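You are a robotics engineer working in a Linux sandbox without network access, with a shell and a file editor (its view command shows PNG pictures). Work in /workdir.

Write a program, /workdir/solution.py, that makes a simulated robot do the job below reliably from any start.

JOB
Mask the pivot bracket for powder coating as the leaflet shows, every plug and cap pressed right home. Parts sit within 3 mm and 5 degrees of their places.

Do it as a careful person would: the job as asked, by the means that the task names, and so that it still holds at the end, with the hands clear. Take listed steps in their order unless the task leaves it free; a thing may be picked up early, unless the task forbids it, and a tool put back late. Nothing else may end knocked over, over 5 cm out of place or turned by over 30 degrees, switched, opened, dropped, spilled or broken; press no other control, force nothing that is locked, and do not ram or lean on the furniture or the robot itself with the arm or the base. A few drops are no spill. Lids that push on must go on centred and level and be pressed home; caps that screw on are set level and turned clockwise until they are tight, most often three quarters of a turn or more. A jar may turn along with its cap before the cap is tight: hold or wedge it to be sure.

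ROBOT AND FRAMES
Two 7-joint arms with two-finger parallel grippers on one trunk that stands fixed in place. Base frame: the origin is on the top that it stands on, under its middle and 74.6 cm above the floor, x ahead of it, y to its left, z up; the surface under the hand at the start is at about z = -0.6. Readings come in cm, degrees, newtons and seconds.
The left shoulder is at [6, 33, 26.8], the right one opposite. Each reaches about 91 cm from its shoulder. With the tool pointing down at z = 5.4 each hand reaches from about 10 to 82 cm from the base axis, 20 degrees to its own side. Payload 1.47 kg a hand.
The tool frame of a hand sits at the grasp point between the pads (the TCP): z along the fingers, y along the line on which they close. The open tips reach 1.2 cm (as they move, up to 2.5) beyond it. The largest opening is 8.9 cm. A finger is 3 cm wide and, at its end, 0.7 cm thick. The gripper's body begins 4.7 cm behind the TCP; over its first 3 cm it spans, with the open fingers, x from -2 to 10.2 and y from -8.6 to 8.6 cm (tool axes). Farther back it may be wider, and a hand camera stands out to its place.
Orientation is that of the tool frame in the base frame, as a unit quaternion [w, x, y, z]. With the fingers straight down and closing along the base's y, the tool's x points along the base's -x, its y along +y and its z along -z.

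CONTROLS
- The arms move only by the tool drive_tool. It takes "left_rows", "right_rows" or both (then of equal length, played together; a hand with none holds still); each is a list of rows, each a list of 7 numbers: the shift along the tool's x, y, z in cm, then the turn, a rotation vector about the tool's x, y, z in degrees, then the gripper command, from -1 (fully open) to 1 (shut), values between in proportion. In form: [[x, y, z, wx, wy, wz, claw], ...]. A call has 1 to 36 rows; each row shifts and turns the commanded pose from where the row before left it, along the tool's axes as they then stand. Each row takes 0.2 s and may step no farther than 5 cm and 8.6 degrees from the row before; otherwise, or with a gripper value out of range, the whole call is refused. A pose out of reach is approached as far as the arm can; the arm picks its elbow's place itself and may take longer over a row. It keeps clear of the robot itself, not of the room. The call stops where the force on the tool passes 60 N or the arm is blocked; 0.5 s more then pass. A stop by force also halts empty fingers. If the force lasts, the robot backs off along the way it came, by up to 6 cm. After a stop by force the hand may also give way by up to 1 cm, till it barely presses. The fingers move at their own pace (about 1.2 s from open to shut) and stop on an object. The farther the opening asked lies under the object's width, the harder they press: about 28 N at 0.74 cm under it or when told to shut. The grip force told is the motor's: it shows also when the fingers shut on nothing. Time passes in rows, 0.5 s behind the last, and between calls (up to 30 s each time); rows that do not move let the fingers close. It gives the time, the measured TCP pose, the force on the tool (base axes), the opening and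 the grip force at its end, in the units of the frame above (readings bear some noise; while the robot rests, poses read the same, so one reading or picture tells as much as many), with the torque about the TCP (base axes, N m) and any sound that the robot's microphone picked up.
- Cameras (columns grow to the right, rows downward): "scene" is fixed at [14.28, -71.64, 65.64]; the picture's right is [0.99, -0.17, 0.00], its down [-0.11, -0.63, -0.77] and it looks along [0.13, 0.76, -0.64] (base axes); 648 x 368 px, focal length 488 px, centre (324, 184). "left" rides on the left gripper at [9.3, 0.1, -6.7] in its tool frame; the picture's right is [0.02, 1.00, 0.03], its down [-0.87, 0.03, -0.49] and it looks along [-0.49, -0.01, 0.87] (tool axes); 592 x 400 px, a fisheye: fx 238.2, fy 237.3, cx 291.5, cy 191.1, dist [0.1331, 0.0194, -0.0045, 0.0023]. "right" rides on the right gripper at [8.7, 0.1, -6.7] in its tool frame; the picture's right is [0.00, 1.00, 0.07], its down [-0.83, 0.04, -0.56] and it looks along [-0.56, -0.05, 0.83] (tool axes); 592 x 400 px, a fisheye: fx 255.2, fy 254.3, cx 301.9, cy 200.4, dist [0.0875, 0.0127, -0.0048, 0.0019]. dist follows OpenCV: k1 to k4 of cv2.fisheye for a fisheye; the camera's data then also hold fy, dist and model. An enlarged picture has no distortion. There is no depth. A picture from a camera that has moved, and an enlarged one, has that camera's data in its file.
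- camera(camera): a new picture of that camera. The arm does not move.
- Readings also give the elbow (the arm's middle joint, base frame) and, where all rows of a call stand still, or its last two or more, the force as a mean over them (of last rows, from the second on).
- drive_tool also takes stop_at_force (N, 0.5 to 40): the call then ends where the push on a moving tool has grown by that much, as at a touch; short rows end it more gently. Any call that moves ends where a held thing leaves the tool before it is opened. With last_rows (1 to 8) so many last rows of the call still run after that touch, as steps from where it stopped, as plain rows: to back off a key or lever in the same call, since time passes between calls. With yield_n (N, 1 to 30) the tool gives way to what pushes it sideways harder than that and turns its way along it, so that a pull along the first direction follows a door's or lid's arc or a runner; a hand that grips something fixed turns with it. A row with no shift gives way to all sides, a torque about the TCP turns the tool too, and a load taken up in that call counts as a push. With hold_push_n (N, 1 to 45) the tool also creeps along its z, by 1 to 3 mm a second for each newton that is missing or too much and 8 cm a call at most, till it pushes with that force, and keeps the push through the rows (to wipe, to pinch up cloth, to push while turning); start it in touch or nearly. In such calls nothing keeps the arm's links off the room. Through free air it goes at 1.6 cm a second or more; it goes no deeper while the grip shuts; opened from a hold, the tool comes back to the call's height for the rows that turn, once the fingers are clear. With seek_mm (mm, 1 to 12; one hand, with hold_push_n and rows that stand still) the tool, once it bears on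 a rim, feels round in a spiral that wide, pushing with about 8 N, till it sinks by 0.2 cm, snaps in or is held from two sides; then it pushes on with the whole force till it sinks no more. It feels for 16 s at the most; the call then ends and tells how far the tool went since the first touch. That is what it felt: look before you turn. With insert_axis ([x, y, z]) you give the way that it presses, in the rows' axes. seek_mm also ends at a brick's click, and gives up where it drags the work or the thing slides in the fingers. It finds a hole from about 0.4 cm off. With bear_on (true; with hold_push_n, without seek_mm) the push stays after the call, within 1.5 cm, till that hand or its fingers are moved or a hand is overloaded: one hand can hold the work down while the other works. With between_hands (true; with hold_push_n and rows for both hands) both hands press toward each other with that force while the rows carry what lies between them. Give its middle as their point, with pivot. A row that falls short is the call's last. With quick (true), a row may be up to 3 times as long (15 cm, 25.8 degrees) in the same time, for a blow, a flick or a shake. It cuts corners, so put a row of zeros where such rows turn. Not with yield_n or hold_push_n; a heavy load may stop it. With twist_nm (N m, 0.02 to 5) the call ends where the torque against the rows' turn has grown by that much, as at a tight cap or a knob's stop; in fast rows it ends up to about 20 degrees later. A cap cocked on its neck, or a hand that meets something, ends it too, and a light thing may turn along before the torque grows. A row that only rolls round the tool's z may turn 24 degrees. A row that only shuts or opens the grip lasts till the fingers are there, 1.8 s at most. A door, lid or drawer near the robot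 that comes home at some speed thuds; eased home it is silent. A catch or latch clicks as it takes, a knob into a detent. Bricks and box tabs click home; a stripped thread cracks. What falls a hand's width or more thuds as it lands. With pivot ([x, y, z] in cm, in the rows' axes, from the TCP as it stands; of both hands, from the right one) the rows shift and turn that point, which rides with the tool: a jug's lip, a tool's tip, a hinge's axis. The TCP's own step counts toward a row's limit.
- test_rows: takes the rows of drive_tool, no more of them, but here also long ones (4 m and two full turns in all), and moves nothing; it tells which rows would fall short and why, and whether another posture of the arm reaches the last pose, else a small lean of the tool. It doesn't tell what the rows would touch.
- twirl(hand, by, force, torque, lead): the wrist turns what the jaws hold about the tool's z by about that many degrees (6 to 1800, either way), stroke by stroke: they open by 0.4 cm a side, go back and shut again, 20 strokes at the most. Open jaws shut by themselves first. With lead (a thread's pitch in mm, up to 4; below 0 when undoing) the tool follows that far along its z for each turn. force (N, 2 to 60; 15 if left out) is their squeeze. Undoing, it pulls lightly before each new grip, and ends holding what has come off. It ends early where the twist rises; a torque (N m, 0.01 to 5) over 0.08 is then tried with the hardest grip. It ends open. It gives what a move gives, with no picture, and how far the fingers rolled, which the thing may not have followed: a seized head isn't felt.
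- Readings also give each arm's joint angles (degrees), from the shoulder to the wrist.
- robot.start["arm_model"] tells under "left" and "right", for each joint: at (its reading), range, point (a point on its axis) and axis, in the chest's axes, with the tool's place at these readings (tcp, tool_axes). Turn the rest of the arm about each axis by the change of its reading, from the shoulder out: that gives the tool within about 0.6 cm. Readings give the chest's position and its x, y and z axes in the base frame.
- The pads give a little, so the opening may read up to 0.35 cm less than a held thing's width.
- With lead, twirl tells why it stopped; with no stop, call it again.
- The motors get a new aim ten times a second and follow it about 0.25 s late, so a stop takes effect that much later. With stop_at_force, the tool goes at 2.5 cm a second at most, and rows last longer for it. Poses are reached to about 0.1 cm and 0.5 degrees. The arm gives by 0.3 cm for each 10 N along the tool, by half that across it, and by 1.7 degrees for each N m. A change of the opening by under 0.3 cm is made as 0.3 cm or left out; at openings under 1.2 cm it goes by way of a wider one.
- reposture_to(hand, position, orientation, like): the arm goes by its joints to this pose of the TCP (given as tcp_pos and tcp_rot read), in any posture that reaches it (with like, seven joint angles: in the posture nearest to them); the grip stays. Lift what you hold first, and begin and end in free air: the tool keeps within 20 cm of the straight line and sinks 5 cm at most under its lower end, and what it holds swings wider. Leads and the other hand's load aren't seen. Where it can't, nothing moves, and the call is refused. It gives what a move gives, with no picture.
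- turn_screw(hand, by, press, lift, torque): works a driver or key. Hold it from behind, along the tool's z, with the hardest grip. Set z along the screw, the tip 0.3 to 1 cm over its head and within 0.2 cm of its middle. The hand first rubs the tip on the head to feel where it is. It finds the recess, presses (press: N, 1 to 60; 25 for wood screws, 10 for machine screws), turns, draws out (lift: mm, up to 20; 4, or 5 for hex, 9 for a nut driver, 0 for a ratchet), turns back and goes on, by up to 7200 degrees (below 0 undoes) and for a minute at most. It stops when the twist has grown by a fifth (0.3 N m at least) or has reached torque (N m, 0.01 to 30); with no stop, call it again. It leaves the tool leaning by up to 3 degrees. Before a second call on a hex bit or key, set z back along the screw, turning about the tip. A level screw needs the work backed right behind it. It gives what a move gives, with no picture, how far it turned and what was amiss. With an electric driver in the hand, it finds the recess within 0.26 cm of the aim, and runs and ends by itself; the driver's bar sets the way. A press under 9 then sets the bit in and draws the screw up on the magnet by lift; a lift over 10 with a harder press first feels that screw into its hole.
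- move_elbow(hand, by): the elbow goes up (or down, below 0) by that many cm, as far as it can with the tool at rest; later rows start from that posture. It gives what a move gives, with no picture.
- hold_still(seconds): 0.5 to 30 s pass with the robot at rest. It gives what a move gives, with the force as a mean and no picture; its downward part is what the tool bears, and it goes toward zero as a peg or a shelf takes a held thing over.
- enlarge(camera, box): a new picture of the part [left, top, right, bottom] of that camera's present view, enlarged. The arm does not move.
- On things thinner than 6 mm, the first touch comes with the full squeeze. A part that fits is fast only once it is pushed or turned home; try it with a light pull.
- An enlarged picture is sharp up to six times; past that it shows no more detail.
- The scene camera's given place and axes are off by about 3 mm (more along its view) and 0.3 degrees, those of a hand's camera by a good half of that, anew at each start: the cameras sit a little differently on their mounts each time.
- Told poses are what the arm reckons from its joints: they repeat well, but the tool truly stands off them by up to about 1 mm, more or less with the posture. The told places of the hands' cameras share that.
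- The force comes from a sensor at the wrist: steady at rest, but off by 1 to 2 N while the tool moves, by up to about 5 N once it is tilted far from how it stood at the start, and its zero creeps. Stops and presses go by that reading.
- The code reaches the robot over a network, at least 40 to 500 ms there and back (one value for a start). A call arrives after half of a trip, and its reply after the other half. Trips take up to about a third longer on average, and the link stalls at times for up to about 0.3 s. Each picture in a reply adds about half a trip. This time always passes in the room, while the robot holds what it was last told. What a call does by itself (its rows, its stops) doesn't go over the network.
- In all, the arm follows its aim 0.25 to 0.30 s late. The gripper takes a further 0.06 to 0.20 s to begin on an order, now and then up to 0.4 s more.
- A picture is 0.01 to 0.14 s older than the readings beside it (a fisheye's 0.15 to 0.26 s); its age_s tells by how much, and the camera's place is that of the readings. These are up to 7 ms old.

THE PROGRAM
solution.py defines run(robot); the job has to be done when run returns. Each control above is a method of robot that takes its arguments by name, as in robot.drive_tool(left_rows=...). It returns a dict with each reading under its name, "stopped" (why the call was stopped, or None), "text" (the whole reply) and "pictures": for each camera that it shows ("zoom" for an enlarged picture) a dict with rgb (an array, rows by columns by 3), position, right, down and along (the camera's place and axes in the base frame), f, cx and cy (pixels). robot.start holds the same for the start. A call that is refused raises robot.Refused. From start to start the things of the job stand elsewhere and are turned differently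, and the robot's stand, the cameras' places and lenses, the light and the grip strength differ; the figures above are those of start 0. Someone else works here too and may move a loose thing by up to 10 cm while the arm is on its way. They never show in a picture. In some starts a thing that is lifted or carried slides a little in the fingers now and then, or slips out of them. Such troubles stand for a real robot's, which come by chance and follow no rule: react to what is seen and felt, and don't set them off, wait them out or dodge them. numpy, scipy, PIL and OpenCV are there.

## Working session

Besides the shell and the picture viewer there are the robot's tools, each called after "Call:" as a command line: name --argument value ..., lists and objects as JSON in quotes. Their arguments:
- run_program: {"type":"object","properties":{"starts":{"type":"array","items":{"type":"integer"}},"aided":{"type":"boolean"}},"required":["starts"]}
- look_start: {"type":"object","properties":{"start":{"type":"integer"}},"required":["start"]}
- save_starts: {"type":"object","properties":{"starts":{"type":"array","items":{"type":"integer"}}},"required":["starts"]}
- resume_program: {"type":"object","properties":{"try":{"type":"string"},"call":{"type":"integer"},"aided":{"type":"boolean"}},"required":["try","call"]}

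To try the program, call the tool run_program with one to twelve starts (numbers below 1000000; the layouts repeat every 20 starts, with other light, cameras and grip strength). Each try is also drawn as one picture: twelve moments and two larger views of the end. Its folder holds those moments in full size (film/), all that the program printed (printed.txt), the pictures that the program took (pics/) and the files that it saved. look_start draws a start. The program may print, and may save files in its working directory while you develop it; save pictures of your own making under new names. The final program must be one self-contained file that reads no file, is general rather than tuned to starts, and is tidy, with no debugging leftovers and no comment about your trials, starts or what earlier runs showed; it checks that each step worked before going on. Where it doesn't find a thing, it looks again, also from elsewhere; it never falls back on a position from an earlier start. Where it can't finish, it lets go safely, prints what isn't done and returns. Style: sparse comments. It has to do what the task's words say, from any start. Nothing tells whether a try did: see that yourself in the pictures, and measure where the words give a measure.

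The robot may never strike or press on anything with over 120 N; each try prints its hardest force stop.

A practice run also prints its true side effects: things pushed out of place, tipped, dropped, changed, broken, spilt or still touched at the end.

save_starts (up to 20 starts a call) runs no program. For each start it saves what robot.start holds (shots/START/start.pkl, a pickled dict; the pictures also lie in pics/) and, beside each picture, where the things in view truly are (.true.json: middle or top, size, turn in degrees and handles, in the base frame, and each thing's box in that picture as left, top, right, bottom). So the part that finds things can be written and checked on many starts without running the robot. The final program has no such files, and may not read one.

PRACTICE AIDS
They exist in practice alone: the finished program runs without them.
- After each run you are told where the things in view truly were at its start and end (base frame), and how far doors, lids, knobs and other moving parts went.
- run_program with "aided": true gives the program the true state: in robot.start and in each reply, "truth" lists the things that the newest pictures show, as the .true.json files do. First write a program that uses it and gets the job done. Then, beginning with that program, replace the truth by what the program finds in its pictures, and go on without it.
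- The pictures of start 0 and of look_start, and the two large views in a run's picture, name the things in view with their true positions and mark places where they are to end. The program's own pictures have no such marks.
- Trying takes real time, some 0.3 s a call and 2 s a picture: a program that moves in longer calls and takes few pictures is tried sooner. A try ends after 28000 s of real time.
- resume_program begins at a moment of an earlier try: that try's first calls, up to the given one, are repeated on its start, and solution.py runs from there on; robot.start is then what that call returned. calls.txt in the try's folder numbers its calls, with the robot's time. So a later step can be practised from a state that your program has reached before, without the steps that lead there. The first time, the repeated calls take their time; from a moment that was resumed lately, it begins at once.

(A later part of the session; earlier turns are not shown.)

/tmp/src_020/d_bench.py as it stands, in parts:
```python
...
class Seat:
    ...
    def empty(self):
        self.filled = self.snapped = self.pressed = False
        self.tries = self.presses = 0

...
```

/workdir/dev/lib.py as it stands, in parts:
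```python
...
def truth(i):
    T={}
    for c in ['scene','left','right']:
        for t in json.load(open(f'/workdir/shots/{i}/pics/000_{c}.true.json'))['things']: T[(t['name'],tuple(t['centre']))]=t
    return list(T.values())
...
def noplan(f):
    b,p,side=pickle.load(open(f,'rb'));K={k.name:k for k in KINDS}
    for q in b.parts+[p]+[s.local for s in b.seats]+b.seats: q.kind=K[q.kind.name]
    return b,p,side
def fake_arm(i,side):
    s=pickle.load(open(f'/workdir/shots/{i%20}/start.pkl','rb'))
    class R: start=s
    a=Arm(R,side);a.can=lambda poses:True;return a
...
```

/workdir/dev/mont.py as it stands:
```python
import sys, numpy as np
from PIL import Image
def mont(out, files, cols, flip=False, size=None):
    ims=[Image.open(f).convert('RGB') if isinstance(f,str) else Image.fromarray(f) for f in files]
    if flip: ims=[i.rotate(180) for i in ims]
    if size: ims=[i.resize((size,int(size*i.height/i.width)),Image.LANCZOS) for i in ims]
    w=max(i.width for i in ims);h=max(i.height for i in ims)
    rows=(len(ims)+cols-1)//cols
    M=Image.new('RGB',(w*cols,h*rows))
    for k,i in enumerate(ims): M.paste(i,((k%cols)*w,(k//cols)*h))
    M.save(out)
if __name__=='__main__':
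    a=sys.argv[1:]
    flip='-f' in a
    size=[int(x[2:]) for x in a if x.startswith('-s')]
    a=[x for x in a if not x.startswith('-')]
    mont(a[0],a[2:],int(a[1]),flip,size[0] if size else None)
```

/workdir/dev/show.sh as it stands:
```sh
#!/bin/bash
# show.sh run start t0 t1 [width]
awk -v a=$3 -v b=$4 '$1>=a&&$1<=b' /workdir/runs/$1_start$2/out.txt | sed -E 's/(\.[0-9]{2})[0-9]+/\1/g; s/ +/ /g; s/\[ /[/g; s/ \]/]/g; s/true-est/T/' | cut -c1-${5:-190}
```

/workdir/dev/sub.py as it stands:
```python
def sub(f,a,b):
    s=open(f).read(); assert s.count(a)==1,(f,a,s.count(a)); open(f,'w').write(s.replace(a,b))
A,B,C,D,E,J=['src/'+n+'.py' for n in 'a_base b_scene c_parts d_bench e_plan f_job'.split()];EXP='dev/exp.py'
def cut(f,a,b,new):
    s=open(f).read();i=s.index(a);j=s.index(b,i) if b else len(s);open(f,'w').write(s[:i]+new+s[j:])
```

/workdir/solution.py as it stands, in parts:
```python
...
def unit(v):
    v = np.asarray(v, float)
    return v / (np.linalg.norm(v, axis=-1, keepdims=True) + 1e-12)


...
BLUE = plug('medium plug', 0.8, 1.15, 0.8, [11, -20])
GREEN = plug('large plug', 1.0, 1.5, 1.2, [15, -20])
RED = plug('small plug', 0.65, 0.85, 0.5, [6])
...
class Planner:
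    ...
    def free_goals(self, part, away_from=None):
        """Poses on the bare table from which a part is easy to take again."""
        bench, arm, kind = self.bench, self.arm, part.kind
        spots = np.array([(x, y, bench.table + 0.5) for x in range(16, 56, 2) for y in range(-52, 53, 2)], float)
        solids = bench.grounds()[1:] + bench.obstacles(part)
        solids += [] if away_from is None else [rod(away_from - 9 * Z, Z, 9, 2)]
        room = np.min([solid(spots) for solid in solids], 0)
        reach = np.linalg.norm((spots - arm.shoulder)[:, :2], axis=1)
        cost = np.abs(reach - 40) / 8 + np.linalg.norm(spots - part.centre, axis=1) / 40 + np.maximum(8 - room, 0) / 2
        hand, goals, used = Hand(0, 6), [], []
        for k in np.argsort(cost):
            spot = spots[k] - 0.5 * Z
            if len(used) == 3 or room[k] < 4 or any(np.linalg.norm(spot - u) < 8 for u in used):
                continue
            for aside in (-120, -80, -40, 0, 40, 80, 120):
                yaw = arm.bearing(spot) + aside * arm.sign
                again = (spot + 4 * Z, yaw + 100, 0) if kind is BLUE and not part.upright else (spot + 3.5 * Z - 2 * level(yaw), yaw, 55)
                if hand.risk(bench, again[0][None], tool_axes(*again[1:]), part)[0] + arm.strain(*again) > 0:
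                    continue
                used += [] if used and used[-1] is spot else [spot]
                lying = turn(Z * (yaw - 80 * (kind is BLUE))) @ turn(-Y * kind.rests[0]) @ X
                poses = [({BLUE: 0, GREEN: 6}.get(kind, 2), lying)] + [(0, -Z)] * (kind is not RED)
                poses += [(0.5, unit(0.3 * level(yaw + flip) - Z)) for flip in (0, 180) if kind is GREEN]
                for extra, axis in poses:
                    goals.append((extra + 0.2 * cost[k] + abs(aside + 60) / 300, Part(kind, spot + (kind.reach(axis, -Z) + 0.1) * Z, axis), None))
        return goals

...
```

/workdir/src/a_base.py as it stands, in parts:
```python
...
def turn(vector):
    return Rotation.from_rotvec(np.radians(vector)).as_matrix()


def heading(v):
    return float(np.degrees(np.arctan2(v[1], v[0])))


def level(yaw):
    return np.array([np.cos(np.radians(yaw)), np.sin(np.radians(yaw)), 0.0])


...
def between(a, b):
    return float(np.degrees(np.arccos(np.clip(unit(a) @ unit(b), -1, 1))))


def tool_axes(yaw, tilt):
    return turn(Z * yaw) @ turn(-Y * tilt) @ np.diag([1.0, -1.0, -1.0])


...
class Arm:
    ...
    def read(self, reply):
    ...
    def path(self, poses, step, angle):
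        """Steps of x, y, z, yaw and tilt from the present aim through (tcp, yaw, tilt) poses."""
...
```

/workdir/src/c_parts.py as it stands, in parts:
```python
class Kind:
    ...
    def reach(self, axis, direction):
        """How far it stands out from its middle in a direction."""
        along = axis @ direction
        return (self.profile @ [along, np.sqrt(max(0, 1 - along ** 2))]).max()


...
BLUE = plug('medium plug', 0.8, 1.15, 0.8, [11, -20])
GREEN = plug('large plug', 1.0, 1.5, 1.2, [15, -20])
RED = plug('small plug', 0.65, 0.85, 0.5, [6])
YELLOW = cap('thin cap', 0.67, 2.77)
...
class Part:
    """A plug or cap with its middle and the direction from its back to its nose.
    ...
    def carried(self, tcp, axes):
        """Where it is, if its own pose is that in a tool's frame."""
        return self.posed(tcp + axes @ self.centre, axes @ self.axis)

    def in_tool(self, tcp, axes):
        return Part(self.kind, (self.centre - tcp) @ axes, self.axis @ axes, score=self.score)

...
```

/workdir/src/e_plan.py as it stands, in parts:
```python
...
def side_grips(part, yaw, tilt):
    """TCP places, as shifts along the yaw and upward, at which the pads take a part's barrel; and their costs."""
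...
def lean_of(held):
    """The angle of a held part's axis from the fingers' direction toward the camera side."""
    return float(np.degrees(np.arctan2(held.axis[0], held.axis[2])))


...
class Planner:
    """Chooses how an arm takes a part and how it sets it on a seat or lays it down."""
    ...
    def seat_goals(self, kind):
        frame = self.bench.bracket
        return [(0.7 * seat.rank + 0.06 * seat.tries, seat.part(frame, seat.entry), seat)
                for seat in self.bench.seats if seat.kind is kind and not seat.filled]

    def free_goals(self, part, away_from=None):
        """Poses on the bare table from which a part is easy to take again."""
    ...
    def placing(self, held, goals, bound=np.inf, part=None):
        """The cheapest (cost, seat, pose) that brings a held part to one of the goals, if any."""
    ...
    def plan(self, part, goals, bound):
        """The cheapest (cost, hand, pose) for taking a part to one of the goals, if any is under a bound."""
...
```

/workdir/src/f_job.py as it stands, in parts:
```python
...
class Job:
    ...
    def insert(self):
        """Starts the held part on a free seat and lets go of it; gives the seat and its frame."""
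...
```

```bash
cd /workdir && cat > /tmp/a.py <<'E'
import sys; sys.path.insert(0,'/workdir/dev')
import lib
if len(sys.argv)>1:
    for f in sorted(lib.glob.glob(sys.argv[1]+'/*.py')): exec(open(f).read(),lib.__dict__)
from lib import *
fs=sorted(glob.glob('/workdir/runs/01[89]_*/noplan*.pkl'))[:1]
b,p,side=noplan(fs[0])
for side in ('left',):
  arm=fake_arm(11,side)
  for kind,rise in ((GREEN,15),(GREEN,-20),(GREEN,90),(RED,90),(YELLOW,90),(BLUE,90)):
    for h in range(0,360,120 if rise<90 else 360):
        ax=turn(Z*h)@turn(-Y*rise)@X
        p=Part(kind,[40,34*arm.sign,b.table+kind.reach(ax,-Z)],ax);b.tub=None;o=[]
        for s in b.seats: s.empty()
        for k in range(4):
            b.parts=[p]
            P=Planner(arm,b);d=P.plan(p,P.seat_goals(kind),12)
            if d and (d[0]<7 or k): o.append('direct %.1f'%d[0]);break
            g=P.free_goals(p,p.centre);f=P.plan(p,g,18)
            if not f: o.append('none');break
            held=p.in_tool(f[2][0],tool_axes(*f[2][1:]));pl=P.placing(held,g,part=p)[2];p=held.carried(pl[0],tool_axes(*pl[1:]))
            r=90-between(p.axis,Z)
            o.append('free %.1f t%d>%d %s rise %d h %d'%(f[0],f[2][2],pl[2],p.centre[:2].round(),r,heading(p.axis)))
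            if r<-60: p=Part(kind,[*p.centre[:2],b.table+kind.half],-Z)
            else: p.centre[2]=b.table+kind.reach(p.axis,-Z)
        print(kind.name,rise,h,' | '.join(o))
E
python3 /tmp/a.py /tmp/src_020; echo; python3 /tmp/a.py
```

```text
large plug 15 0 free 13.3 t0>0 [44. 44.] rise 14 h 16 | free 6.5 t0>0 [48. 34.] rise 14 h 1 | free 6.5 t0>0 [44. 44.] rise 14 h 16 | free 6.5 t0>0 [48. 34.] rise 14 h 1
large plug 15 120 free 7.7 t0>0 [44. 44.] rise 14 h 16 | free 6.5 t0>0 [48. 34.] rise 14 h 1 | free 6.5 t0>0 [44. 44.] rise 14 h 16 | free 6.5 t0>0 [48. 34.] rise 14 h 1
large plug 15 240 free 6.6 t0>0 [44. 44.] rise 14 h 16 | free 6.5 t0>0 [48. 34.] rise 14 h 1 | free 6.5 t0>0 [44. 44.] rise 14 h 16 | free 6.5 t0>0 [48. 34.] rise 14 h 1
large plug -20 0 free 13.7 t10>0 [44. 44.] rise -10 h 16 | direct 2.3
large plug -20 120 free 7.6 t-10>0 [44. 44.] rise -19 h 16 | direct 1.7
large plug -20 240 direct 1.6
large plug 90 0 none
small plug 90 0 none
thin cap 90 0 none
medium plug 90 0 none

large plug 15 0 free 13.4 t0>0 [44. 44.] rise 14 h -63 | free 6.6 t0>0 [38. 52.] rise 14 h -49 | free 6.5 t0>0 [44. 44.] rise 14 h -63 | free 6.6 t0>0 [38. 52.] rise 14 h -49
large plug 15 120 free 7.7 t0>0 [44. 44.] rise 14 h -63 | free 6.6 t0>0 [38. 52.] rise 14 h -49 | free 6.5 t0>0 [44. 44.] rise 14 h -63 | free 6.6 t0>0 [38. 52.] rise 14 h -49
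large plug 15 240 free 6.7 t0>0 [44. 44.] rise 14 h -63 | free 6.6 t0>0 [38. 52.] rise 14 h -49 | free 6.5 t0>0 [44. 44.] rise 14 h -63 | free 6.6 t0>0 [38. 52.] rise 14 h -49
large plug -20 0 free 13.8 t10>0 [44. 44.] rise -10 h -63 | direct 2.1
large plug -20 120 free 7.6 t-10>0 [44. 44.] rise -19 h -63 | direct 1.5
large plug -20 240 direct 1.6
large plug 90 0 none
small plug 90 0 none
thin cap 90 0 none
medium plug 90 0 none
```

Call:
save_starts --starts '[100,101,102,103,104,105,106,107,108,109,110,111,112,113,114,115,116,117,118,119]'

```text
shots/100: start.pkl, pics/000_scene.true.json, pics/000_right.true.json, pics/000_left.true.json
shots/101: start.pkl, pics/000_scene.true.json, pics/000_right.true.json, pics/000_left.true.json
shots/102: start.pkl, pics/000_scene.true.json, pics/000_right.true.json, pics/000_left.true.json
shots/103: start.pkl, pics/000_scene.true.json, pics/000_right.true.json, pics/000_left.true.json
shots/104: start.pkl, pics/000_scene.true.json, pics/000_right.true.json, pics/000_left.true.json
shots/105: start.pkl, pics/000_scene.true.json, pics/000_right.true.json, pics/000_left.true.json
shots/106: start.pkl, pics/000_scene.true.json, pics/000_right.true.json, pics/000_left.true.json
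shots/107: start.pkl, pics/000_scene.true.json, pics/000_right.true.json, pics/000_left.true.json
shots/108: start.pkl, pics/000_scene.true.json, pics/000_right.true.json, pics/000_left.true.json
shots/109: start.pkl, pics/000_scene.true.json, pics/000_right.true.json, pics/000_left.true.json
shots/110: start.pkl, pics/000_scene.true.json, pics/000_right.true.json, pics/000_left.true.json
shots/111: start.pkl, pics/000_scene.true.json, pics/000_right.true.json, pics/000_left.true.json
shots/112: start.pkl, pics/000_scene.true.json, pics/000_right.true.json, pics/000_left.true.json
shots/113: start.pkl, pics/000_scene.true.json, pics/000_right.true.json, pics/000_left.true.json
shots/114: start.pkl, pics/000_scene.true.json, pics/000_right.true.json, pics/000_left.true.json
shots/115: start.pkl, pics/000_scene.true.json, pics/000_right.true.json, pics/000_left.true.json
shots/116: start.pkl, pics/000_scene.true.json, pics/000_right.true.json, pics/000_left.true.json
shots/117: start.pkl, pics/000_scene.true.json, pics/000_right.true.json, pics/000_left.true.json
shots/118: start.pkl, pics/000_scene.true.json, pics/000_right.true.json, pics/000_left.true.json
shots/119: start.pkl, pics/000_scene.true.json, pics/000_right.true.json, pics/000_left.true.json
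```

```bash
cd /workdir && cat > /tmp/b.py <<'E'
import sys,os; sys.path.insert(0,'/workdir/dev')
from lib import *
for i in sorted(map(int,os.listdir('/workdir/shots')),key=lambda i:(i%20,i)):
    T=truth(i);tb=[t['foot_top_z'][0] for t in T if 'board' in t['name']][0]
    print(i,' '.join('%s%d(%d,%d)'%(t['name'][0],t['tilt'],*t['centre'][:2]) for t in T if 'masking' in t['name'] and 'leaf' not in t['name'] and t['foot_top_z'][0]<tb+.3),end=' || ' if i<20 else '\n')
E
python3 /tmp/b.py
```

```text
0 l0(40,40) || 100 l0(40,40)
1 l0(40,26) || 101 l0(40,26)
2 m101(46,15) l0(54,26) s96(39,39) || 102 m101(46,15) l0(54,26) s96(38,39)
3 s96(22,41) || 103 s96(22,41)
4 l0(35,30) t90(42,-42) || 104 l0(35,30) t90(42,-42)
5 m101(45,9) s96(27,11) s96(28,34) t90(32,-38) || 105 m101(45,9) s96(27,10) s96(28,34) t90(32,-38)
6 l0(47,31) s96(45,39) t90(19,-33) || 106 l0(47,31) s96(45,39) t90(19,-33)
7 l0(30,21) s96(23,35) || 107 l0(30,21) s96(23,35)
8  || 108 
9 s96(5,11) || 109 s96(5,11)
10 l0(51,22) t90(19,-32) || 110 l0(51,22) t90(19,-32)
11 m101(18,20) || Traceback (most recent call last):
  File "/tmp/b.py", line 4, in <module>
    T=truth(i);tb=[t['foot_top_z'][0] for t in T if 'board' in t['name']][0]
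                  ~~~~~~~~~~~~~~~~~~~~~~~~~~~~~~~~~~~~~~~~~~~~~~~~~~~~~~~^^^
IndexError: list index out of range
```

```bash
cd /workdir && cat > /tmp/b.py <<'E'
import sys,os; sys.path.insert(0,'/workdir/dev')
from lib import *
for i in range(11,20):
    T=truth(i)+truth(100+i);tb=[t['foot_top_z'][0] for t in T if 'board' in t['name']][0];T=truth(i)
    print(i,' '.join('%s%d(%d,%d)'%(t['name'][0],t['tilt'],*t['centre'][:2]) for t in T if 'masking' in t['name'] and 'leaf' not in t['name'] and t['foot_top_z'][0]<tb+.3),end=' || ')
print()
b,p,side=noplan('/workdir/runs/019_start11/noplan0775.pkl');arm=fake_arm(11,'left')
for s in b.seats: s.empty()
ax=turn(Z*-80)@turn(-Y*15)@X;p=Part(GREEN,[44,44,b.table+GREEN.reach(ax,-Z)],ax);b.parts=[p];b.tub=None
P=Planner(arm,b);g=P.free_goals(p,p.centre)
for yaw,tilt in ((-80,60),(-80,55),(-80,45),(-80,30),(-80,20),(100,-40),(100,-30),(100,-20),(100,0),(100,20)):
    s,c=side_grips(p,yaw,tilt);print(yaw,tilt,len(s),c[:2],end=' ')
    if len(s):
        tcp=p.centre+s[0]@[level(yaw),Z];held=p.in_tool(tcp,tool_axes(yaw,tilt));print(held.centre,lean_of(held),P.placing(held,[x for x in g if x[1].axis[2]<-.5],part=p),end='')
    print()
E
python3 /tmp/b.py
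```

```text
11 m101(18,20) || 12 s96(37,14) s96(18,32) || 13 s96(18,28) || 14 m101(40,13) l0(48,34) || 15 l0(44,25) s96(20,29) || 16 t90(42,-29) || 17 m101(52,9) l0(53,26) s96(42,11) s96(26,32) || 18 s96(19,41) || 19 t90(42,-39) || 
-80 60 0 [] 
-80 55 0 [] 
-80 45 0 [] 
-80 30 0 [] 
-80 20 3 [0.65 0.89] [ 1.54 -0.    2.2 ] 85.0 None
100 -40 0 [] 
100 -30 0 [] 
100 -20 3 [0.65 0.89] [-1.54  0.    2.2 ] -85.0 None
100 0 19 [0.31 0.42] [-1.8  -0.    1.15] -105.00000000000001 None
100 20 1 [3.01] [-2.19  0.    1.33] -125.00000000000001 None
```

```bash
cd /workdir && cat > /tmp/e.py <<'E'
import sys; sys.path.insert(0,'dev')
from sub import *
sub(C,'1.2, [15, -20])','1.2, [-20, 15])')
sub(E,'''[({BLUE: 0, GREEN: 6}.get(kind, 2), lying)] + [(0, -Z)] * (kind is not RED)
                poses += [(0.5, unit(0.3 * level(yaw + flip) - Z)) for flip in (0, 180) if kind is GREEN]
''','''[(0 if kind is BLUE else 2, lying)] + [(0, -Z)] * (kind is not RED)
''')
sub(E,'for y in range(-52, 53, 2)]','for y in range(-46, 47, 2)]')
E
python3 /tmp/e.py; python3 /tmp/a.py | head -6;  cat src/*.py dev/exp.py > solution.py
```

```text
large plug 15 0 free 9.4 t0>0 [44. 44.] rise 14 h -63 | free 3.3 t20>-14 [48. 34.] rise -19 h -118 | direct 1.6
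large plug 15 120 free 3.7 t0>0 [44. 44.] rise 14 h -63 | free 3.3 t20>-14 [48. 34.] rise -19 h -118 | direct 1.6
large plug 15 240 free 3.4 t0>34 [44. 44.] rise -19 h -63 | direct 1.5
large plug -20 0 free 9.4 t0>0 [44. 44.] rise -19 h -63 | direct 1.5
large plug -20 120 free 3.7 t0>0 [44. 44.] rise -19 h -63 | direct 1.5
large plug -20 240 direct 1.6
```

Call:
run_program --starts '[16,17,18,19,31,35]' --aided true

```text
start 16: the program ran to its end; ended at 1056 s after 1056 calls; force stops 1, the hardest at 60 N; side effects: none; picture: runs/022_start16/film.png
truly, at the start (base frame, cm): medium masking plug middle [50.6, 34.6, 2.0], turned 107.0 degrees; medium masking plug middle [51.8, 29.2, 2.0], turned 92.0 degrees; large masking plug middle [49.4, 39.9, 2.0], turned -33.0 degrees; small masking plug middle [44.1, 38.7, 2.0], turned -59.0 degrees; small masking plug middle [45.3, 33.3, 2.0], turned 67.0 degrees; small masking plug middle [46.5, 28.0, 2.0], turned -141.0 degrees; small masking plug middle [38.7, 37.5, 2.0], turned -51.0 degrees; small masking plug middle [39.9, 32.1, 2.0], turned -95.0 degrees; thin masking cap middle [26.6, -17.1, 2.9], turned 30.0 degrees; thin masking cap middle [42.7, -29.0, 0.4], turned -18.0 degrees; thin masking cap middle [19.3, -20.5, 2.9], turned 103.0 degrees; thin masking cap middle [19.6, -25.1, 2.2], turned 136.0 degrees; wide masking cap middle [26.7, -13.5, 2.5], turned -121.0 degrees; wide masking cap middle [19.1, -11.4, 3.2], turned -50.0 degrees; plug board middle [45.3, 33.3, 0.6], turned -77.0 degrees; offcuts tub middle [65.6, 55.2, 4.6], turned -85.0 degrees
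truly, at the end (base frame, cm): medium masking plug middle [37.5, -4.2, 5.9], turned 90.0 degrees; medium masking plug middle [37.4, 15.0, 5.9], turned 90.0 degrees; large masking plug middle [36.3, 5.4, 4.5], turned -153.0 degrees; small masking plug middle [31.6, 15.4, 2.6], turned -148.0 degrees; small masking plug middle [31.7, -4.6, 2.6], turned 8.0 degrees; small masking plug middle [31.3, 5.4, 2.6], turned 160.0 degrees; small masking plug middle [41.5, 1.0, 8.6], turned -126.0 degrees; small masking plug middle [41.5, 10.0, 8.6], turned -155.0 degrees; thin masking cap middle [36.3, 10.4, 3.5], turned 102.0 degrees; thin masking cap middle [31.5, 0.4, 3.5], turned -153.0 degrees; thin masking cap middle [36.3, 0.4, 3.6], turned -14.0 degrees; thin masking cap middle [31.5, 10.4, 3.5], turned -153.0 degrees; wide masking cap middle [41.6, -5.0, 9.8], turned -144.0 degrees; wide masking cap middle [41.4, 16.0, 9.8], turned -48.0 degrees; plug board middle [45.2, 33.3, 0.6], turned -77.0 degrees; peg board middle [22.7, -18.4, 1.1], turned -83.0 degrees

start 17: the program ran to its end; ended at 1016 s after 1005 calls; force stops 2, the hardest at 60 N; side effects: none; picture: runs/022_start17/film.png
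truly, at the start (base frame, cm): medium masking plug middle [26.6, 15.6, 1.4], turned -135.0 degrees; medium masking plug middle [52.4, 9.9, 0.2], turned 177.0 degrees; large masking plug middle [53.7, 26.7, 0.8], turned 64.0 degrees; small masking plug middle [21.1, 21.1, 1.4], turned 140.0 degrees; small masking plug middle [21.1, 15.6, 1.4], turned -125.0 degrees; small masking plug middle [42.0, 11.9, 0.0], turned 83.0 degrees; small masking plug middle [26.1, 32.5, 0.0], turned 69.0 degrees; small masking plug middle [15.6, 15.7, 1.4], turned 163.0 degrees; thin masking cap middle [32.6, -38.5, 2.3], turned 98.0 degrees; thin masking cap middle [34.9, -44.2, 2.3], turned 133.0 degrees; thin masking cap middle [27.9, -37.0, 2.3], turned -113.0 degrees; thin masking cap middle [28.0, -43.6, 2.3], turned 138.0 degrees; wide masking cap middle [33.0, -34.1, 2.6], turned 82.0 degrees; wide masking cap middle [29.0, -32.1, 2.6], turned 127.0 degrees; leaflet middle [61.3, -15.8, 12.4], turned -73.0 degrees; peg board middle [31.4, -38.3, 0.6], turned -80.0 degrees
truly, at the end (base frame, cm): medium masking plug middle [36.0, 3.4, 5.4], turned 95.0 degrees; medium masking plug middle [37.6, -15.7, 5.4], turned -85.0 degrees; large masking plug middle [35.7, -6.3, 3.8], turned -37.0 degrees; small masking plug middle [30.7, -6.7, 2.0], turned 154.0 degrees; small masking plug middle [32.0, -16.6, 2.0], turned -115.0 degrees; small masking plug middle [40.5, -1.3, 8.0], turned -113.0 degrees; small masking plug middle [41.2, -10.3, 8.0], turned -138.0 degrees; small masking plug middle [30.2, 3.3, 2.0], turned -103.0 degrees; thin masking cap middle [36.1, -11.3, 2.9], turned -146.0 degrees; thin masking cap middle [35.2, -1.3, 2.9], turned -122.0 degrees; thin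 masking cap middle [30.5, -1.7, 2.9], turned -92.0 degrees; thin masking cap middle [31.3, -11.7, 2.9], turned -81.0 degrees; wide masking cap middle [39.9, 4.6, 9.2], turned 135.0 degrees; wide masking cap middle [41.8, -16.3, 9.2], turned 134.0 degrees; peg board middle [31.4, -38.3, 0.6], turned -80.0 degrees; offcuts tub middle [56.9, 48.2, 4.1], turned -69.0 degrees

start 18: the program ran to its end; ended at 1212 s after 1078 calls; force stops 0; side effects: none; picture: runs/022_start18/film.png
truly, at the start (base frame, cm): medium masking plug middle [32.3, 21.2, 1.9], turned 116.0 degrees; medium masking plug middle [32.4, 15.7, 1.9], turned 146.0 degrees; large masking plug middle [32.2, 26.7, 1.9], turned -166.0 degrees; small masking plug middle [26.7, 26.7, 1.9], turned -144.0 degrees; small masking plug middle [26.8, 21.2, 1.9], turned 43.0 degrees; small masking plug middle [26.9, 15.7, 1.9], turned 63.0 degrees; small masking plug middle [19.9, 41.3, 0.5], turned 58.0 degrees; small masking plug middle [21.3, 21.1, 1.9], turned -141.0 degrees; thin masking cap middle [33.5, -36.9, 2.8], turned 131.0 degrees; thin masking cap middle [34.9, -41.2, 2.8], turned -13.0 degrees; thin masking cap middle [29.9, -36.3, 2.8], turned 2.0 degrees; thin masking cap middle [29.2, -40.5, 2.8], turned 88.0 degrees; wide masking cap middle [37.3, -31.4, 3.1], turned 145.0 degrees; wide masking cap middle [33.5, -28.1, 3.1], turned 113.0 degrees; leaflet middle [59.4, 9.5, 12.9], turned -92.0 degrees; plug board middle [26.8, 21.2, 0.5], turned -89.0 degrees
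truly, at the end (base frame, cm): medium masking plug middle [32.6, -13.1, 5.8], turned 92.0 degrees; medium masking plug middle [32.0, 6.0, 5.8], turned 92.0 degrees; large masking plug middle [31.2, -3.6, 4.3], turned 119.0 degrees; small masking plug middle [26.3, 6.3, 2.5], turned 111.0 degrees; small masking plug middle [26.9, -13.7, 2.5], turned 57.0 degrees; small masking plug middle [26.2, -3.7, 2.5], turned 33.0 degrees; small masking plug middle [36.5, -7.9, 8.5], turned 176.0 degrees; small masking plug middle [36.2, 1.1, 8.5], turned -113.0 degrees; thin masking cap middle [26.2, 1.3, 3.4], turned -170.0 degrees; thin masking cap middle [31.0, 1.4, 3.4], turned 166.0 degrees; thin masking cap middle [31.3, -8.6, 3.4], turned 122.0 degrees; thin masking cap middle [26.5, -8.7, 3.4], turned 88.0 degrees; wide masking cap middle [36.7, -13.9, 9.7], turned -155.0 degrees; wide masking cap middle [36.0, 7.1, 9.7], turned 173.0 degrees; peg board middle [32.7, -35.6, 1.0], turned -109.0 degrees; plug board middle [26.7, 21.2, 0.5], turned -89.0 degrees

start 19: the program ran to its end; ended at 997 s after 1005 calls; force stops 0; side effects: none; picture: runs/022_start19/film.png
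truly, at the start (base frame, cm): medium masking plug middle [41.0, 24.0, 1.7], turned 67.0 degrees; medium masking plug middle [40.1, 18.6, 1.7], turned -170.0 degrees; large masking plug middle [41.9, 29.4, 1.7], turned -161.0 degrees; small masking plug middle [36.5, 30.3, 1.7], turned 58.0 degrees; small masking plug middle [35.6, 24.9, 1.7], turned -167.0 degrees; small masking plug middle [34.7, 19.4, 1.7], turned 8.0 degrees; small masking plug middle [31.0, 31.2, 1.7], turned 133.0 degrees; small masking plug middle [30.1, 25.7, 1.7], turned 36.0 degrees; thin masking cap middle [30.1, -35.0, 2.6], turned 53.0 degrees; thin masking cap middle [42.6, -39.5, 0.1], turned 89.0 degrees; thin masking cap middle [23.2, -35.0, 2.6], turned -66.0 degrees; thin masking cap middle [23.0, -41.0, 2.6], turned 97.0 degrees; wide masking cap middle [29.5, -29.9, 2.9], turned -133.0 degrees; wide masking cap middle [22.7, -30.8, 2.9], turned -79.0 degrees; plug board middle [35.6, 24.9, 0.3], turned -99.0 degrees; leaflet middle [63.8, -3.5, 12.7], turned -98.0 degrees
truly, at the end (base frame, cm): medium masking plug middle [39.4, 2.5, 5.6], turned 88.0 degrees; medium masking plug middle [38.5, -16.7, 5.6], turned 88.0 degrees; large masking plug middle [37.8, -7.0, 4.1], turned 94.0 degrees; small masking plug middle [32.8, -6.8, 2.3], turned -2.0 degrees; small masking plug middle [33.7, 3.2, 2.3], turned 133.0 degrees; small masking plug middle [32.8, -16.8, 2.3], turned -52.0 degrees; small masking plug middle [43.2, -2.8, 8.3], turned 102.0 degrees; small masking plug middle [42.8, -11.7, 8.3], turned 20.0 degrees; thin masking cap middle [37.6, -12.0, 3.2], turned 113.0 degrees; thin masking cap middle [32.8, -11.8, 3.2], turned 135.0 degrees; thin masking cap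 middle [38.0, -2.0, 3.2], turned 84.0 degrees; thin masking cap middle [33.3, -1.8, 3.2], turned -144.0 degrees; wide masking cap middle [43.5, 3.2, 9.5], turned -117.0 degrees; wide masking cap middle [42.6, -17.7, 9.5], turned -109.0 degrees; peg board middle [25.0, -36.6, 0.8], turned -97.0 degrees; plug board middle [35.7, 24.9, 0.3], turned -99.0 degrees

start 31: the program ran to its end; ended at 990 s after 1032 calls; force stops 0; side effects: none; picture: runs/022_start31/film.png
truly, at the start (base frame, cm): medium masking plug middle [33.5, 37.9, 2.3], turned 27.0 degrees; medium masking plug middle [18.6, 20.8, 1.1], turned 127.0 degrees; large masking plug middle [31.2, 42.9, 2.3], turned -94.0 degrees; small masking plug middle [26.2, 40.6, 2.3], turned 75.0 degrees; small masking plug middle [28.5, 35.6, 2.3], turned -1.0 degrees; small masking plug middle [30.8, 30.6, 2.3], turned 47.0 degrees; small masking plug middle [21.2, 38.2, 2.3], turned 155.0 degrees; small masking plug middle [23.5, 33.3, 2.3], turned -102.0 degrees; thin masking cap middle [26.9, -26.8, 3.2], turned 174.0 degrees; thin masking cap middle [30.5, -30.5, 3.2], turned 64.0 degrees; thin masking cap middle [22.6, -28.5, 3.2], turned -153.0 degrees; thin masking cap middle [20.5, -31.4, 3.2], turned 49.0 degrees; wide masking cap middle [24.6, -18.7, 3.5], turned 177.0 degrees; wide masking cap middle [18.2, -23.2, 3.5], turned -164.0 degrees; leaflet middle [56.4, 4.6, 13.3], turned -86.0 degrees; offcuts tub middle [60.2, 51.3, 4.8], turned -149.0 degrees
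truly, at the end (base frame, cm): medium masking plug middle [30.1, -7.3, 6.2], turned -93.0 degrees; medium masking plug middle [29.9, 11.9, 6.2], turned 90.0 degrees; large masking plug middle [28.9, 2.3, 4.7], turned 131.0 degrees; small masking plug middle [34.1, -2.2, 8.9], turned -27.0 degrees; small masking plug middle [24.4, -7.7, 2.9], turned -16.0 degrees; small masking plug middle [23.9, 2.3, 2.9], turned 16.0 degrees; small masking plug middle [34.0, 6.8, 8.9], turned 154.0 degrees; small masking plug middle [24.2, 12.3, 2.9], turned -132.0 degrees; thin masking cap middle [28.9, -2.7, 3.8], turned -155.0 degrees; thin masking cap middle [28.8, 7.3, 3.8], turned 138.0 degrees; thin masking cap middle [24.0, 7.2, 3.8], turned 175.0 degrees; thin masking cap middle [24.1, -2.8, 3.8], turned 35.0 degrees; wide masking cap middle [34.0, 12.8, 10.1], turned 168.0 degrees; wide masking cap middle [34.2, -8.2, 10.1], turned 121.0 degrees; plug board middle [28.5, 35.6, 0.9], turned -65.0 degrees; peg board middle [23.2, -27.0, 1.4], turned -67.0 degrees

start 35: the program ran to its end; ended at 1263 s after 962 calls; force stops 0; side effects: none; picture: runs/022_start35/film.png
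truly, at the start (base frame, cm): medium masking plug middle [33.9, 15.7, 1.6], turned 108.0 degrees; medium masking plug middle [37.0, 11.1, 1.6], turned 82.0 degrees; large masking plug middle [44.0, 25.6, 1.0], turned 27.0 degrees; small masking plug middle [26.3, 17.2, 1.6], turned -105.0 degrees; small masking plug middle [29.4, 12.6, 1.6], turned -29.0 degrees; small masking plug middle [32.5, 8.0, 1.6], turned 167.0 degrees; small masking plug middle [20.9, 29.5, 0.1], turned 147.0 degrees; small masking plug middle [24.8, 9.5, 1.6], turned 174.0 degrees; thin masking cap middle [39.0, -36.5, 2.5], turned 50.0 degrees; thin masking cap middle [44.2, -44.0, 2.5], turned -175.0 degrees; thin masking cap middle [34.5, -42.3, 2.5], turned 171.0 degrees; thin masking cap middle [39.6, -46.4, 2.5], turned 4.0 degrees; wide masking cap middle [39.6, -33.3, 2.8], turned 59.0 degrees; wide masking cap middle [33.5, -34.9, 2.8], turned -77.0 degrees; plug board middle [29.4, 12.6, 0.2], turned -56.0 degrees; peg board middle [38.5, -39.4, 0.7], turned -57.0 degrees
truly, at the end (base frame, cm): medium masking plug middle [41.9, -20.1, 5.5], turned 105.0 degrees; medium masking plug middle [37.0, -1.5, 5.5], turned 105.0 degrees; large masking plug middle [38.4, -11.1, 4.0], turned -63.0 degrees; small masking plug middle [31.4, -2.6, 2.2], turned -135.0 degrees; small masking plug middle [36.5, -21.9, 2.2], turned -42.0 degrees; small masking plug middle [33.6, -12.4, 2.2], turned 163.0 degrees; small masking plug middle [44.5, -14.1, 8.2], turned 177.0 degrees; small masking plug middle [42.3, -5.4, 8.2], turned 174.0 degrees; thin masking cap middle [32.5, -7.5, 3.1], turned 142.0 degrees; thin masking cap middle [37.1, -6.3, 3.1], turned -88.0 degrees; thin masking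 cap middle [35.0, -17.2, 3.1], turned -93.0 degrees; thin masking cap middle [39.7, -15.9, 3.1], turned -132.0 degrees; wide masking cap middle [40.7, 0.4, 9.4], turned 134.0 degrees; wide masking cap middle [46.1, -19.9, 9.4], turned 6.0 degrees; peg board middle [38.5, -39.4, 0.7], turned -57.0 degrees; offcuts tub middle [51.7, 48.0, 4.3], turned -71.0 degrees
```

```bash
cd /workdir; cat > dev/miss.sh <<'E'
#!/bin/bash
for d in /workdir/runs/$1_*; do echo == ${d##*_}; grep -E "MISS|SURVEY|END|thud|stopped" $d/out.txt | sed -E 's/(\.[0-9]{2})[0-9]+/\1/g; s/ +/ /g; s/\[ /[/g; s/ \]/]/g; s/true-est/T/' | cut -c1-${2:-170} | head -${3:-14}; echo "   inspects $(grep -c inspect $d/out.txt) picks $(grep -c picked $d/out.txt) $(grep stock $d/out.txt | head -1 | sed -E 's/.*>\) <[^>]*>//')"; cat $d/printed.txt; done
E
chmod +x dev/miss.sh; dev/miss.sh 022; grep -B3 -A3 "at 60 N" runs/022_start1[67]/out.txt | cut -c22-230
```

```text
== start16
 458 ! ['heard: snap'] stopped in row 2 (left hand): the force on the tool passed its limit at 60 N (the readings F [-0.4 0.7 1.8]
 614 MISS in insert : the part has slid in the fingers | [36.14 0.42 7.11] 165.00 -20.11 [-1.5 16.3 55.5 135.3 -54.2 40.6 -69.] 1.33 14.0 ['insert', 'start_cap']
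1056 END 14 (<F [36.31 5.53 2.07] 0.5> <F [36.27 5.39 2.09] 0.3>) cpu 70 elbow 25.69
   inspects 19 picks 17  None [2, 1, 5, 5, 2] 11s
== start17
 242 ! ['heard: thud'] stopped in row 10 (left hand): the held thing left the tool; the commanded pose is now the F [-0.1 -0.2 0.6]
 242 MISS in go : stopped in row 10 (left hand): the held thing left the tool; the commanded pose is now the measured one | [44.36 9.55 19.09] -121.69 -0.55 [-13.4 -2.1 4
 343 ! ['heard: snap'] stopped in row 2 (left hand): the force on the tool passed its limit at 60 N (the readings F [0. 0.2 1.2]
 705 ! ['heard: snap'] stopped in row 2 (right hand): the force on the tool passed its limit at 60 N (the reading F [0.2 0.1 -0.4]
 741 ! ['heard: thud'] stopped in row 14 (right hand): the held thing left the tool; the commanded pose is now th F [0.4 -0.1 -0.3]
 741 MISS in go : stopped in row 14 (right hand): the held thing left the tool; the commanded pose is now the measured one | [29.31 -20.14 13.17] 69.64 -9.96 [-17.5 -40.7
1016 END 14 (<F [35.7 -6.32 1.51] 4.9> <F [35.69 -6.44 1.54] 4.9>) cpu 68 elbow 38.09
   inspects 14 picks 18  None [2, 1, 5, 4, 2] 11s
== start18
 720 MISS in insert : the part does not go on | [31.32 -8.46 8.48] 165.0 -9.71 [35.2 -9.7 12.3 155.5 -13. 30.2 -106.6] 1.31 14.8 ['insert']
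1212 END 14 (<F [31.2 -3.42 2.] 2.1> <F [31.22 -3.53 1.97] 1.8>) cpu 81 elbow 41.5
   inspects 26 picks 16  <F [57.78 53.81 -0.43] -16.9> [2, 1, 5, 5, 2] 12s
== start19
 712 MISS in fit_one : the part is no longer there | [44.32 3.03 15.85] -95.20 -5 [1.2 12.3 40.6 116.5 -14.1 57.6 -45.8] 2.99 0.0 ['fit_one']
 804 MISS in insert : the part does not go on | [31.58 -10.47 8.36] 135.0 -29.81 [-23.1 -24.4 81.7 151.9 -7.6 38.6 -72.1] 1.33 11.7 ['insert']
 997 END 14 (<F [37.96 -7.08 1.8] -2.6> <F [37.95 -7.01 1.78] -2.4>) cpu 72 elbow 34.8
   inspects 25 picks 15  <F [67.44 47.06 -0.62] -8.1> [2, 1, 5, 5, 2] 13s
== start31
 443 ! ['heard: thud'] stopped in row 20 (left hand): the held thing left the tool; the commanded pose is now the F [0.1 0. 0.2]
 443 MISS in go : stopped in row 20 (left hand): the held thing left the tool; the commanded pose is now the measured one | [25.09 17.95 13.95] -119.37 -9.95 [29.9 -41.1 
 549 MISS in fit_one : the part is no longer there | [22.94 15.17 17.02] -128.34 -5 [42.5 -43.8 8.4 162.7 0.3 61.6 -80.] 3.0 0.1 ['fit_one']
 990 END 14 (<F [28.94 2.29 2.37] 0.5> <F [28.86 2.31 2.37] 0.5>) cpu 75 elbow 30.1
   inspects 15 picks 17  <F [59.84 51.47 -0.03] 31.2> [2, 1, 5, 4, 2] 11s
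== start35
 246 ! ['heard: snap'] stopped in row 2 (left hand): the arm was blocked; the commanded pose is now the measured F [5.8 -3.7 -4.1]
1262 END 14 (<F [38.41 -11.1 1.66] 14.8> <F [38.33 -11.12 1.61] 14.9>) cpu 69 elbow 32.2
   inspects 17 picks 15  <F [52.16 48.09 -0.79] 18.8> [3, 1, 5, 4, 2] 12s
txt- 440   push 5 0.70/3 0.62/8 lat [-0.02 -0.08  0.  ] 2N
txt- 443   push 17 0.53/10 0.26/12 0.23/18 lat [ 0.06 -0.02 -0.  ] 2N
txt- 448  seated True true-est [-0.02 -0.09  0.66] tilt 0
txt: 458    ! ['heard: snap'] stopped in row 2 (left hand): the force on the tool passed its limit at 60 N (the readings F [-0.4  0.7  1.8]
txt- 458   push 50 1.05/8 1.05/12 1.02/17 0.95/22 0.88/27 0.51/1 lat [ 0.02  0.17 -0.  ] 1N
txt- 460   push 12 0.49/7 0.48/15 lat [ 0.04  0.06 -0.  ] 6N
txt- 462  PRESSED <hole [5.2 4.5]> true-est [-0.02 -0.09  0.06] tilt 0

txt- 324   push 5 0.46/5 lat [ 0.   -0.04  0.  ] 2N
txt- 327   push 17 0.41/11 0.05/9 0.02/12 lat [0.04 0.09 0.01] 2N
txt- 333  seated True true-est [-0.01  0.09  0.51] tilt 0
txt: 343    ! ['heard: snap'] stopped in row 2 (left hand): the force on the tool passed its limit at 60 N (the readings F [0.  0.2 1.2]
txt- 343   push 50 0.97/5 0.94/13 0.86/15 0.78/21 0.38/1 lat [-0.05  0.13 -0.  ] 0N
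txt- 345   push 12 0.37/8 0.37/13 lat [ 0.04 -0.08  0.  ] 2N
txt- 347  PRESSED <hole [-5.  0.]> true-est [-0.01  0.09 -0.09] tilt 0

txt- 687      slid [-0.29  0.05 -0.91] tilt err 4 F [ 6.6  5.2 14.8] 1.3 27.4
txt- 687   push 28 0.95/11 0.82/12 0.53/14 0.34/19 0.14/21 -0.27/16 lat [-0.01  0.09  0.  ] 9N
txt- 694  seated True true-est [-0.01  0.16  1.09] tilt 4
txt: 705    ! ['heard: snap'] stopped in row 2 (right hand): the force on the tool passed its limit at 60 N (the reading F [ 0.2  0.1 -0.4]
txt- 705   push 50 1.38/4 1.26/7 1.17/12 1.12/18 1.03/23 0.49/-0 lat [ 0.28 -0.2  -0.01] 1N
txt- 708   push 12 0.49/10 0.49/14 lat [-0.09  0.08  0.  ] 1N
txt- 710  PRESSED <stud [ 0. -5.]> true-est [ 0.09  0.16 -0.01] tilt 0
```

```bash
cd /workdir && dev/show.sh 022 18 625 790 175 | grep -v check; echo; dev/show.sh 022 19 712 870 175 | grep -v check; dev/show.sh 022 35 228 262 175
```

```text
 640 picked [0.26 0. 1.7] lean 10 w 1.12 7.6 T [-0.03 0.04 0.04] tilt 0
 647 inspect < yaw 165 tilt -10 dheld [-0.02 -0. -0.01] dlean -0.1 s0.88 dframe [0.01 -0.06 -0.04] w 1.12 8.3 T [0.05 -0.04 0.04] tilt 0
 654 push 10 0.57/3 0.53/13 lat [0.03 0.02 -0.01] 6N
 656 inspect < yaw 165 tilt -10 dheld [0.01 -0.03 0.02] dlean 0.0 s0.44 dframe [0.03 -0.05 -0.02] w 1.31 15.7 T [0.19 -0.01 -0.03] tilt 0
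 663 push 10 0.66/3 0.66/14 lat [-0. -0.01 0.] 6N
 665 inspect < yaw 165 tilt -10 dheld [-0.01 0.04 -0.01] dlean 0.0 s0.49 dframe [0.04 -0.06 -0.03] w 1.31 15.3 T [0.14 -0.05 0.03] tilt 0
 672 push 10 0.62/4 0.62/13 lat [0.01 -0. -0.] 6N
 674 inspect < yaw 165 tilt -10 dheld [-0.01 -0.01 -0.02] dlean 0.0 s0.47 dframe [0.03 -0.07 -0.04] w 1.31 15.4 T [0.04 -0.01 0.02] tilt 0
 680 push 10 0.61/3 0.61/13 lat [-0.05 0.06 0.01] 3N
 683 inspect < yaw 165 tilt -10 dheld [0.01 -0.01 0.01] dlean -0.0 s0.46 dframe [0.03 -0.04 -0.02] w 1.31 14.8 T [0.03 -0.03 0.] tilt 0
 689 push 10 0.57/6 0.56/13 lat [-0.02 -0.01 0.] 4N
 692 inspect < yaw 165 tilt -10 dheld [-0.01 0.04 -0.01] dlean -0.1 s0.59 dframe [0.03 -0.04 -0.04] w 1.31 15.2 T [0.13 -0.02 -0.06] tilt 0
 698 push 10 0.61/3 0.61/11 lat [-0.09 0.06 0.02] 3N
 701 inspect < yaw 165 tilt -10 dheld [-0.02 -0.02 -0.01] dlean 0.0 s0.56 dframe [-0. -0.06 -0.03] w 1.31 15.1 T [0.05 0.02 -0.03] tilt 0
 707 push 10 0.63/4 0.63/13 lat [0.04 0.03 -0.01] 6N
 710 inspect < yaw 165 tilt -10 dheld [0.04 0.01 0.03] dlean 0.1 s0.48 dframe [0.04 -0.04 -0.03] w 1.31 15.5 T [0.03 -0.03 0.08] tilt 0
 716 push 10 0.55/4 0.55/12 lat [0.02 0.05 -0.] 3N
 720 MISS in insert : the part does not go on | [31.32 -8.46 8.48] 165.0 -9.71 [35.2 -9.7 12.3 155.5 -13. 30.2 -106.6] 1.31 14.8 ['insert']
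 737 laid <thin cap [46.04 -39.97 1.] tilt 0 h 67 s0.00>
 745 FIT <thin cap [46.04 -39.97 1.] tilt 0 h 67 s0.00>
 750 looked right [1, 0, 0, 4, 2] 1s
 750 plan seat <thin cap [46.03 -39.94 0.96] tilt 0 h -38 s0.83> T [-0.13 0.04 0.04] tilt 0 -> (0.70 <H 1.3 2.2> ([46.03 -39.94 2.56] 60 0)) 4s
 772 picked [-0.04 -0. 1.62] lean 0 w 1.09 11.5 T [-0.06 -0.06 -0.01] tilt 0
 779 inspect < yaw 135 tilt -0 dheld [-0.01 0.05 -0.02] dlean 0.1 s0.88 dframe [-0.02 -0.03 -0.03] w 1.09 11.7 T [0.02 -0.05 0.07] tilt 0
 785 push 10 0.02/0 lat [-0.01 -0.02 0.] 1N

 712 looked left [0, 0, 0, 3, 2] 1s
 712 MISS in fit_one : the part is no longer there | [44.32 3.03 15.85] -95.20 -5 [1.2 12.3 40.6 116.5 -14.1 57.6 -45.8] 2.99 0.0 ['fit_one']
 720 FIT <thin cap [42.51 -39.32 0.13] tilt 90 h -78 s0.41>
 726 looked right [0, 0, 0, 3, 2] 0s
 726 plan seat <thin cap [42.77 -39.65 0.12] tilt 90 h 89 s0.71> T [-0.17 0.15 -0.02] tilt 90 -> (3.47 <H 1.3 2.2> ([42.75 -41.25 2.06] 89.46 60)) 0s
 740 picked [-0.87 -0. 2.34] lean 30 w 1.12 7.9 T [-0.01 0.03 -0.06] tilt 90
 745 inspect < yaw 135 tilt -30 dheld [-0.04 -0.02 -0.05] dlean -0.0 s0.77 dframe [0.02 0.02 -0.01] w 1.12 7.6 T [0.02 -0.09 -0.04] tilt 0
 750 push 10 0.67/4 0.66/16 lat [-0.01 0.02 0.01] 3N
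 752 inspect < yaw 135 tilt -30 dheld [-0.04 0.02 -0.05] dlean -0.0 s0.56 dframe [-0.08 0.03 -0.06] w 1.33 12.6 T [0.01 -0.15 -0.14] tilt 0
 757 push 10 0.62/3 0.55/13 lat [0.08 0.06 -0.05] 4N
 760 inspect < yaw 135 tilt -30 dheld [0.03 -0. 0.02] dlean 0.0 s0.58 dframe [-0. 0.02 -0.04] w 1.33 13.2 T [-0.05 -0.12 -0.06] tilt 3
 765 push 10 0.66/3 0.64/11 lat [0.04 0.09 -0.02] 1N
 767 inspect < yaw 135 tilt -30 dheld [-0.01 -0.01 -0.02] dlean 0.0 s0.61 dframe [0. 0.03 -0.04] w 1.33 12.6 T [-0. -0.11 -0.08] tilt 3
 772 push 10 0.62/2 0.61/13 lat [0.04 0.05 -0.02] 3N
 774 inspect < yaw 135 tilt -30 dheld [0.02 0.01 0.02] dlean 0.0 s0.63 dframe [0.01 0.01 -0.04] w 1.33 13.0 T [0.02 -0.11 -0.03] tilt 3
 780 push 10 0.65/3 0.61/14 lat [0. 0.06 -0.] 3N
 782 inspect < yaw 135 tilt -30 dheld [-0.02 0. -0.02] dlean -0.0 s0.60 dframe [-0.09 0.05 -0.05] w 1.33 12.5 T [-0.03 -0.05 -0.13] tilt 3
 787 push 10 0.57/14 lat [0.03 0.02 -0.02] 5N
 790 inspect < yaw 135 tilt -30 dheld [0. 0.01 0.] dlean 0.0 s0.59 dframe [0.01 0.02 -0.02] w 1.33 12.5 T [0.02 -0.13 -0.1] tilt 3
 795 push 10 0.65/13 lat [0.06 0.03 -0.03] 6N
 797 inspect < yaw 135 tilt -30 dheld [-0.01 0.01 -0.01] dlean -0.0 s0.62 dframe [-0.01 0. -0.06] w 1.33 13.0 T [0.02 -0.12 -0.12] tilt 3
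 802 push 10 0.60/11 lat [0.05 0.02 -0.03] 4N
 804 MISS in insert : the part does not go on | [31.58 -10.47 8.36] 135.0 -29.81 [-23.1 -24.4 81.7 151.9 -7.6 38.6 -72.1] 1.33 11.7 ['insert']
 812 slid [-0. 0.03 -0.07] tilt err 3 F [0.8 0.6 -0.2] 1.33 12.4
 818 laid <thin cap [45.97 -30.04 0.14] tilt 90 h 84 s0.00>
 824 FIT <thin cap [45.97 -30.04 0.14] tilt 90 h 84 s0.00>
 829 looked right [0, 0, 0, 3, 2] 1s
 829 plan seat <thin cap [45.87 -29.93 0.12] tilt 90 h 84 s0.72> T [-0.07 0.03 -0.12] tilt 89 -> (3.93 <H 1.3 2.2> ([45.7 -31.52 2.06] 83.84 60)) 0s
 844 picked [-0.96 0. 2.3] lean 30 w 1.15 5.9 T [0. 0.16 -0.04] tilt 90
 849 inspect < yaw 135 tilt -30 dheld [0.03 -0.02 0.02] dlean -0.0 s0.79 dframe [0.01 0.05 -0.03] w 1.15 5.9 T [0.02 -0.1 -0.14] tilt 1
 854 push 10 0.70/9 0.66/17 lat [0. 0.12 0.] 2N
 857 inspect < yaw 135 tilt -30 dheld [0. 0.03 -0.01] dlean -0.0 s0.56 dframe [-0.01 0.03 -0.05] w 1.33 9.4 T [-0.02 -0.17 -0.03] tilt 1
 861 push 10 0.63/10 lat [0.01 0.07 -0.01] 3N
 863 inspect < yaw 135 tilt -30 dheld [-0.02 -0.02 -0.02] dlean 0.0 s0.59 dframe [-0.07 0. -0.05] w 1.33 9.7 T [0.06 -0.08 -0.13] tilt 1
 868 push 10 0.01/-0 lat [-0.01 -0.01 0.] 0N
 230 push 5 0.69/2 0.65/6 lat [-0.01 -0. -0.02] 2N
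 236 push 17 0.58/8 0.56/12 0.23/12 0.21/16 0.19/18 lat [-0.08 0.08 -0.15] 3N
 244 slid [-0. -0.01 0.14] tilt err 0 F [-37. -4.5 5.6] 1.57 27.9
 246 ! ['heard: snap'] stopped in row 2 (left hand): the arm was blocked; the commanded pose is now the measured F [5.8 -3.7 -4.1]
 246 slid [0.18 0.03 0.03] tilt err 4 F [5.8 -3.7 -4.1] 1.57 28.0
 246 push 46 0.82/21 0.77/24 0.74/27 0.69/30 0.66/33 0.57/37 0.03/-5 lat [-0.04 0.12 -0.08] 6N
```

```bash
cd /workdir && grep -l seek dev/*.py runs/*/solution.py | head; grep -E " (65[1-7])\.[0-9] s" runs/022_start18/calls.txt; grep -E " (74[89]|75[0-3])\.[0-9] s" runs/022_start19/calls.txt; grep PRESSED runs/022_start1[89]/out.txt | grep stud | cut -c1-120
```

```text
dev/exp_press.py
runs/008_start0/solution.py
runs/009_start4/solution.py
runs/010_start4/solution.py
runs/011_start4/solution.py
566 651.5 s drive_tool
567 652.6 s drive_tool
568 653.8 s drive_tool
569 654.0 s enlarge
570 655.1 s drive_tool
571 656.5 s drive_tool
572 656.6 s enlarge
741 748.0 s drive_tool
742 749.0 s drive_tool
743 750.0 s drive_tool
744 750.1 s enlarge
745 751.0 s drive_tool
746 752.2 s drive_tool
747 752.2 s enlarge
748 753.4 s drive_tool
runs/022_start18/out.txt: 817  PRESSED <stud [-4.8  5. ]> true-est [-0.06  0.03  0.01] tilt 1
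runs/022_start18/out.txt: 914  PRESSED <stud [0. 5.]> true-est [-0.07 -0.07  0.03] tilt 1
runs/022_start18/out.txt:1005  PRESSED <stud [ 0. -5.]> true-est [-0.05 -0.04  0.01] tilt 1
runs/022_start18/out.txt:1069  PRESSED <stud [-4.8 -5. ]> true-est [-0.09  0.04  0.02] tilt 1
runs/022_start19/out.txt: 576  PRESSED <stud [ 0. -5.]> true-est [-0.11  0.07  0.05] tilt 0
runs/022_start19/out.txt: 633  PRESSED <stud [0. 5.]> true-est [-0.13  0.03 -0.02] tilt 0
runs/022_start19/out.txt: 699  PRESSED <stud [-4.8  5. ]> true-est [-0.09 -0.01  0.05] tilt 0
runs/022_start19/out.txt: 890  PRESSED <stud [-4.8 -5. ]> true-est [-0.17  0.02 -0.03] tilt 0
```

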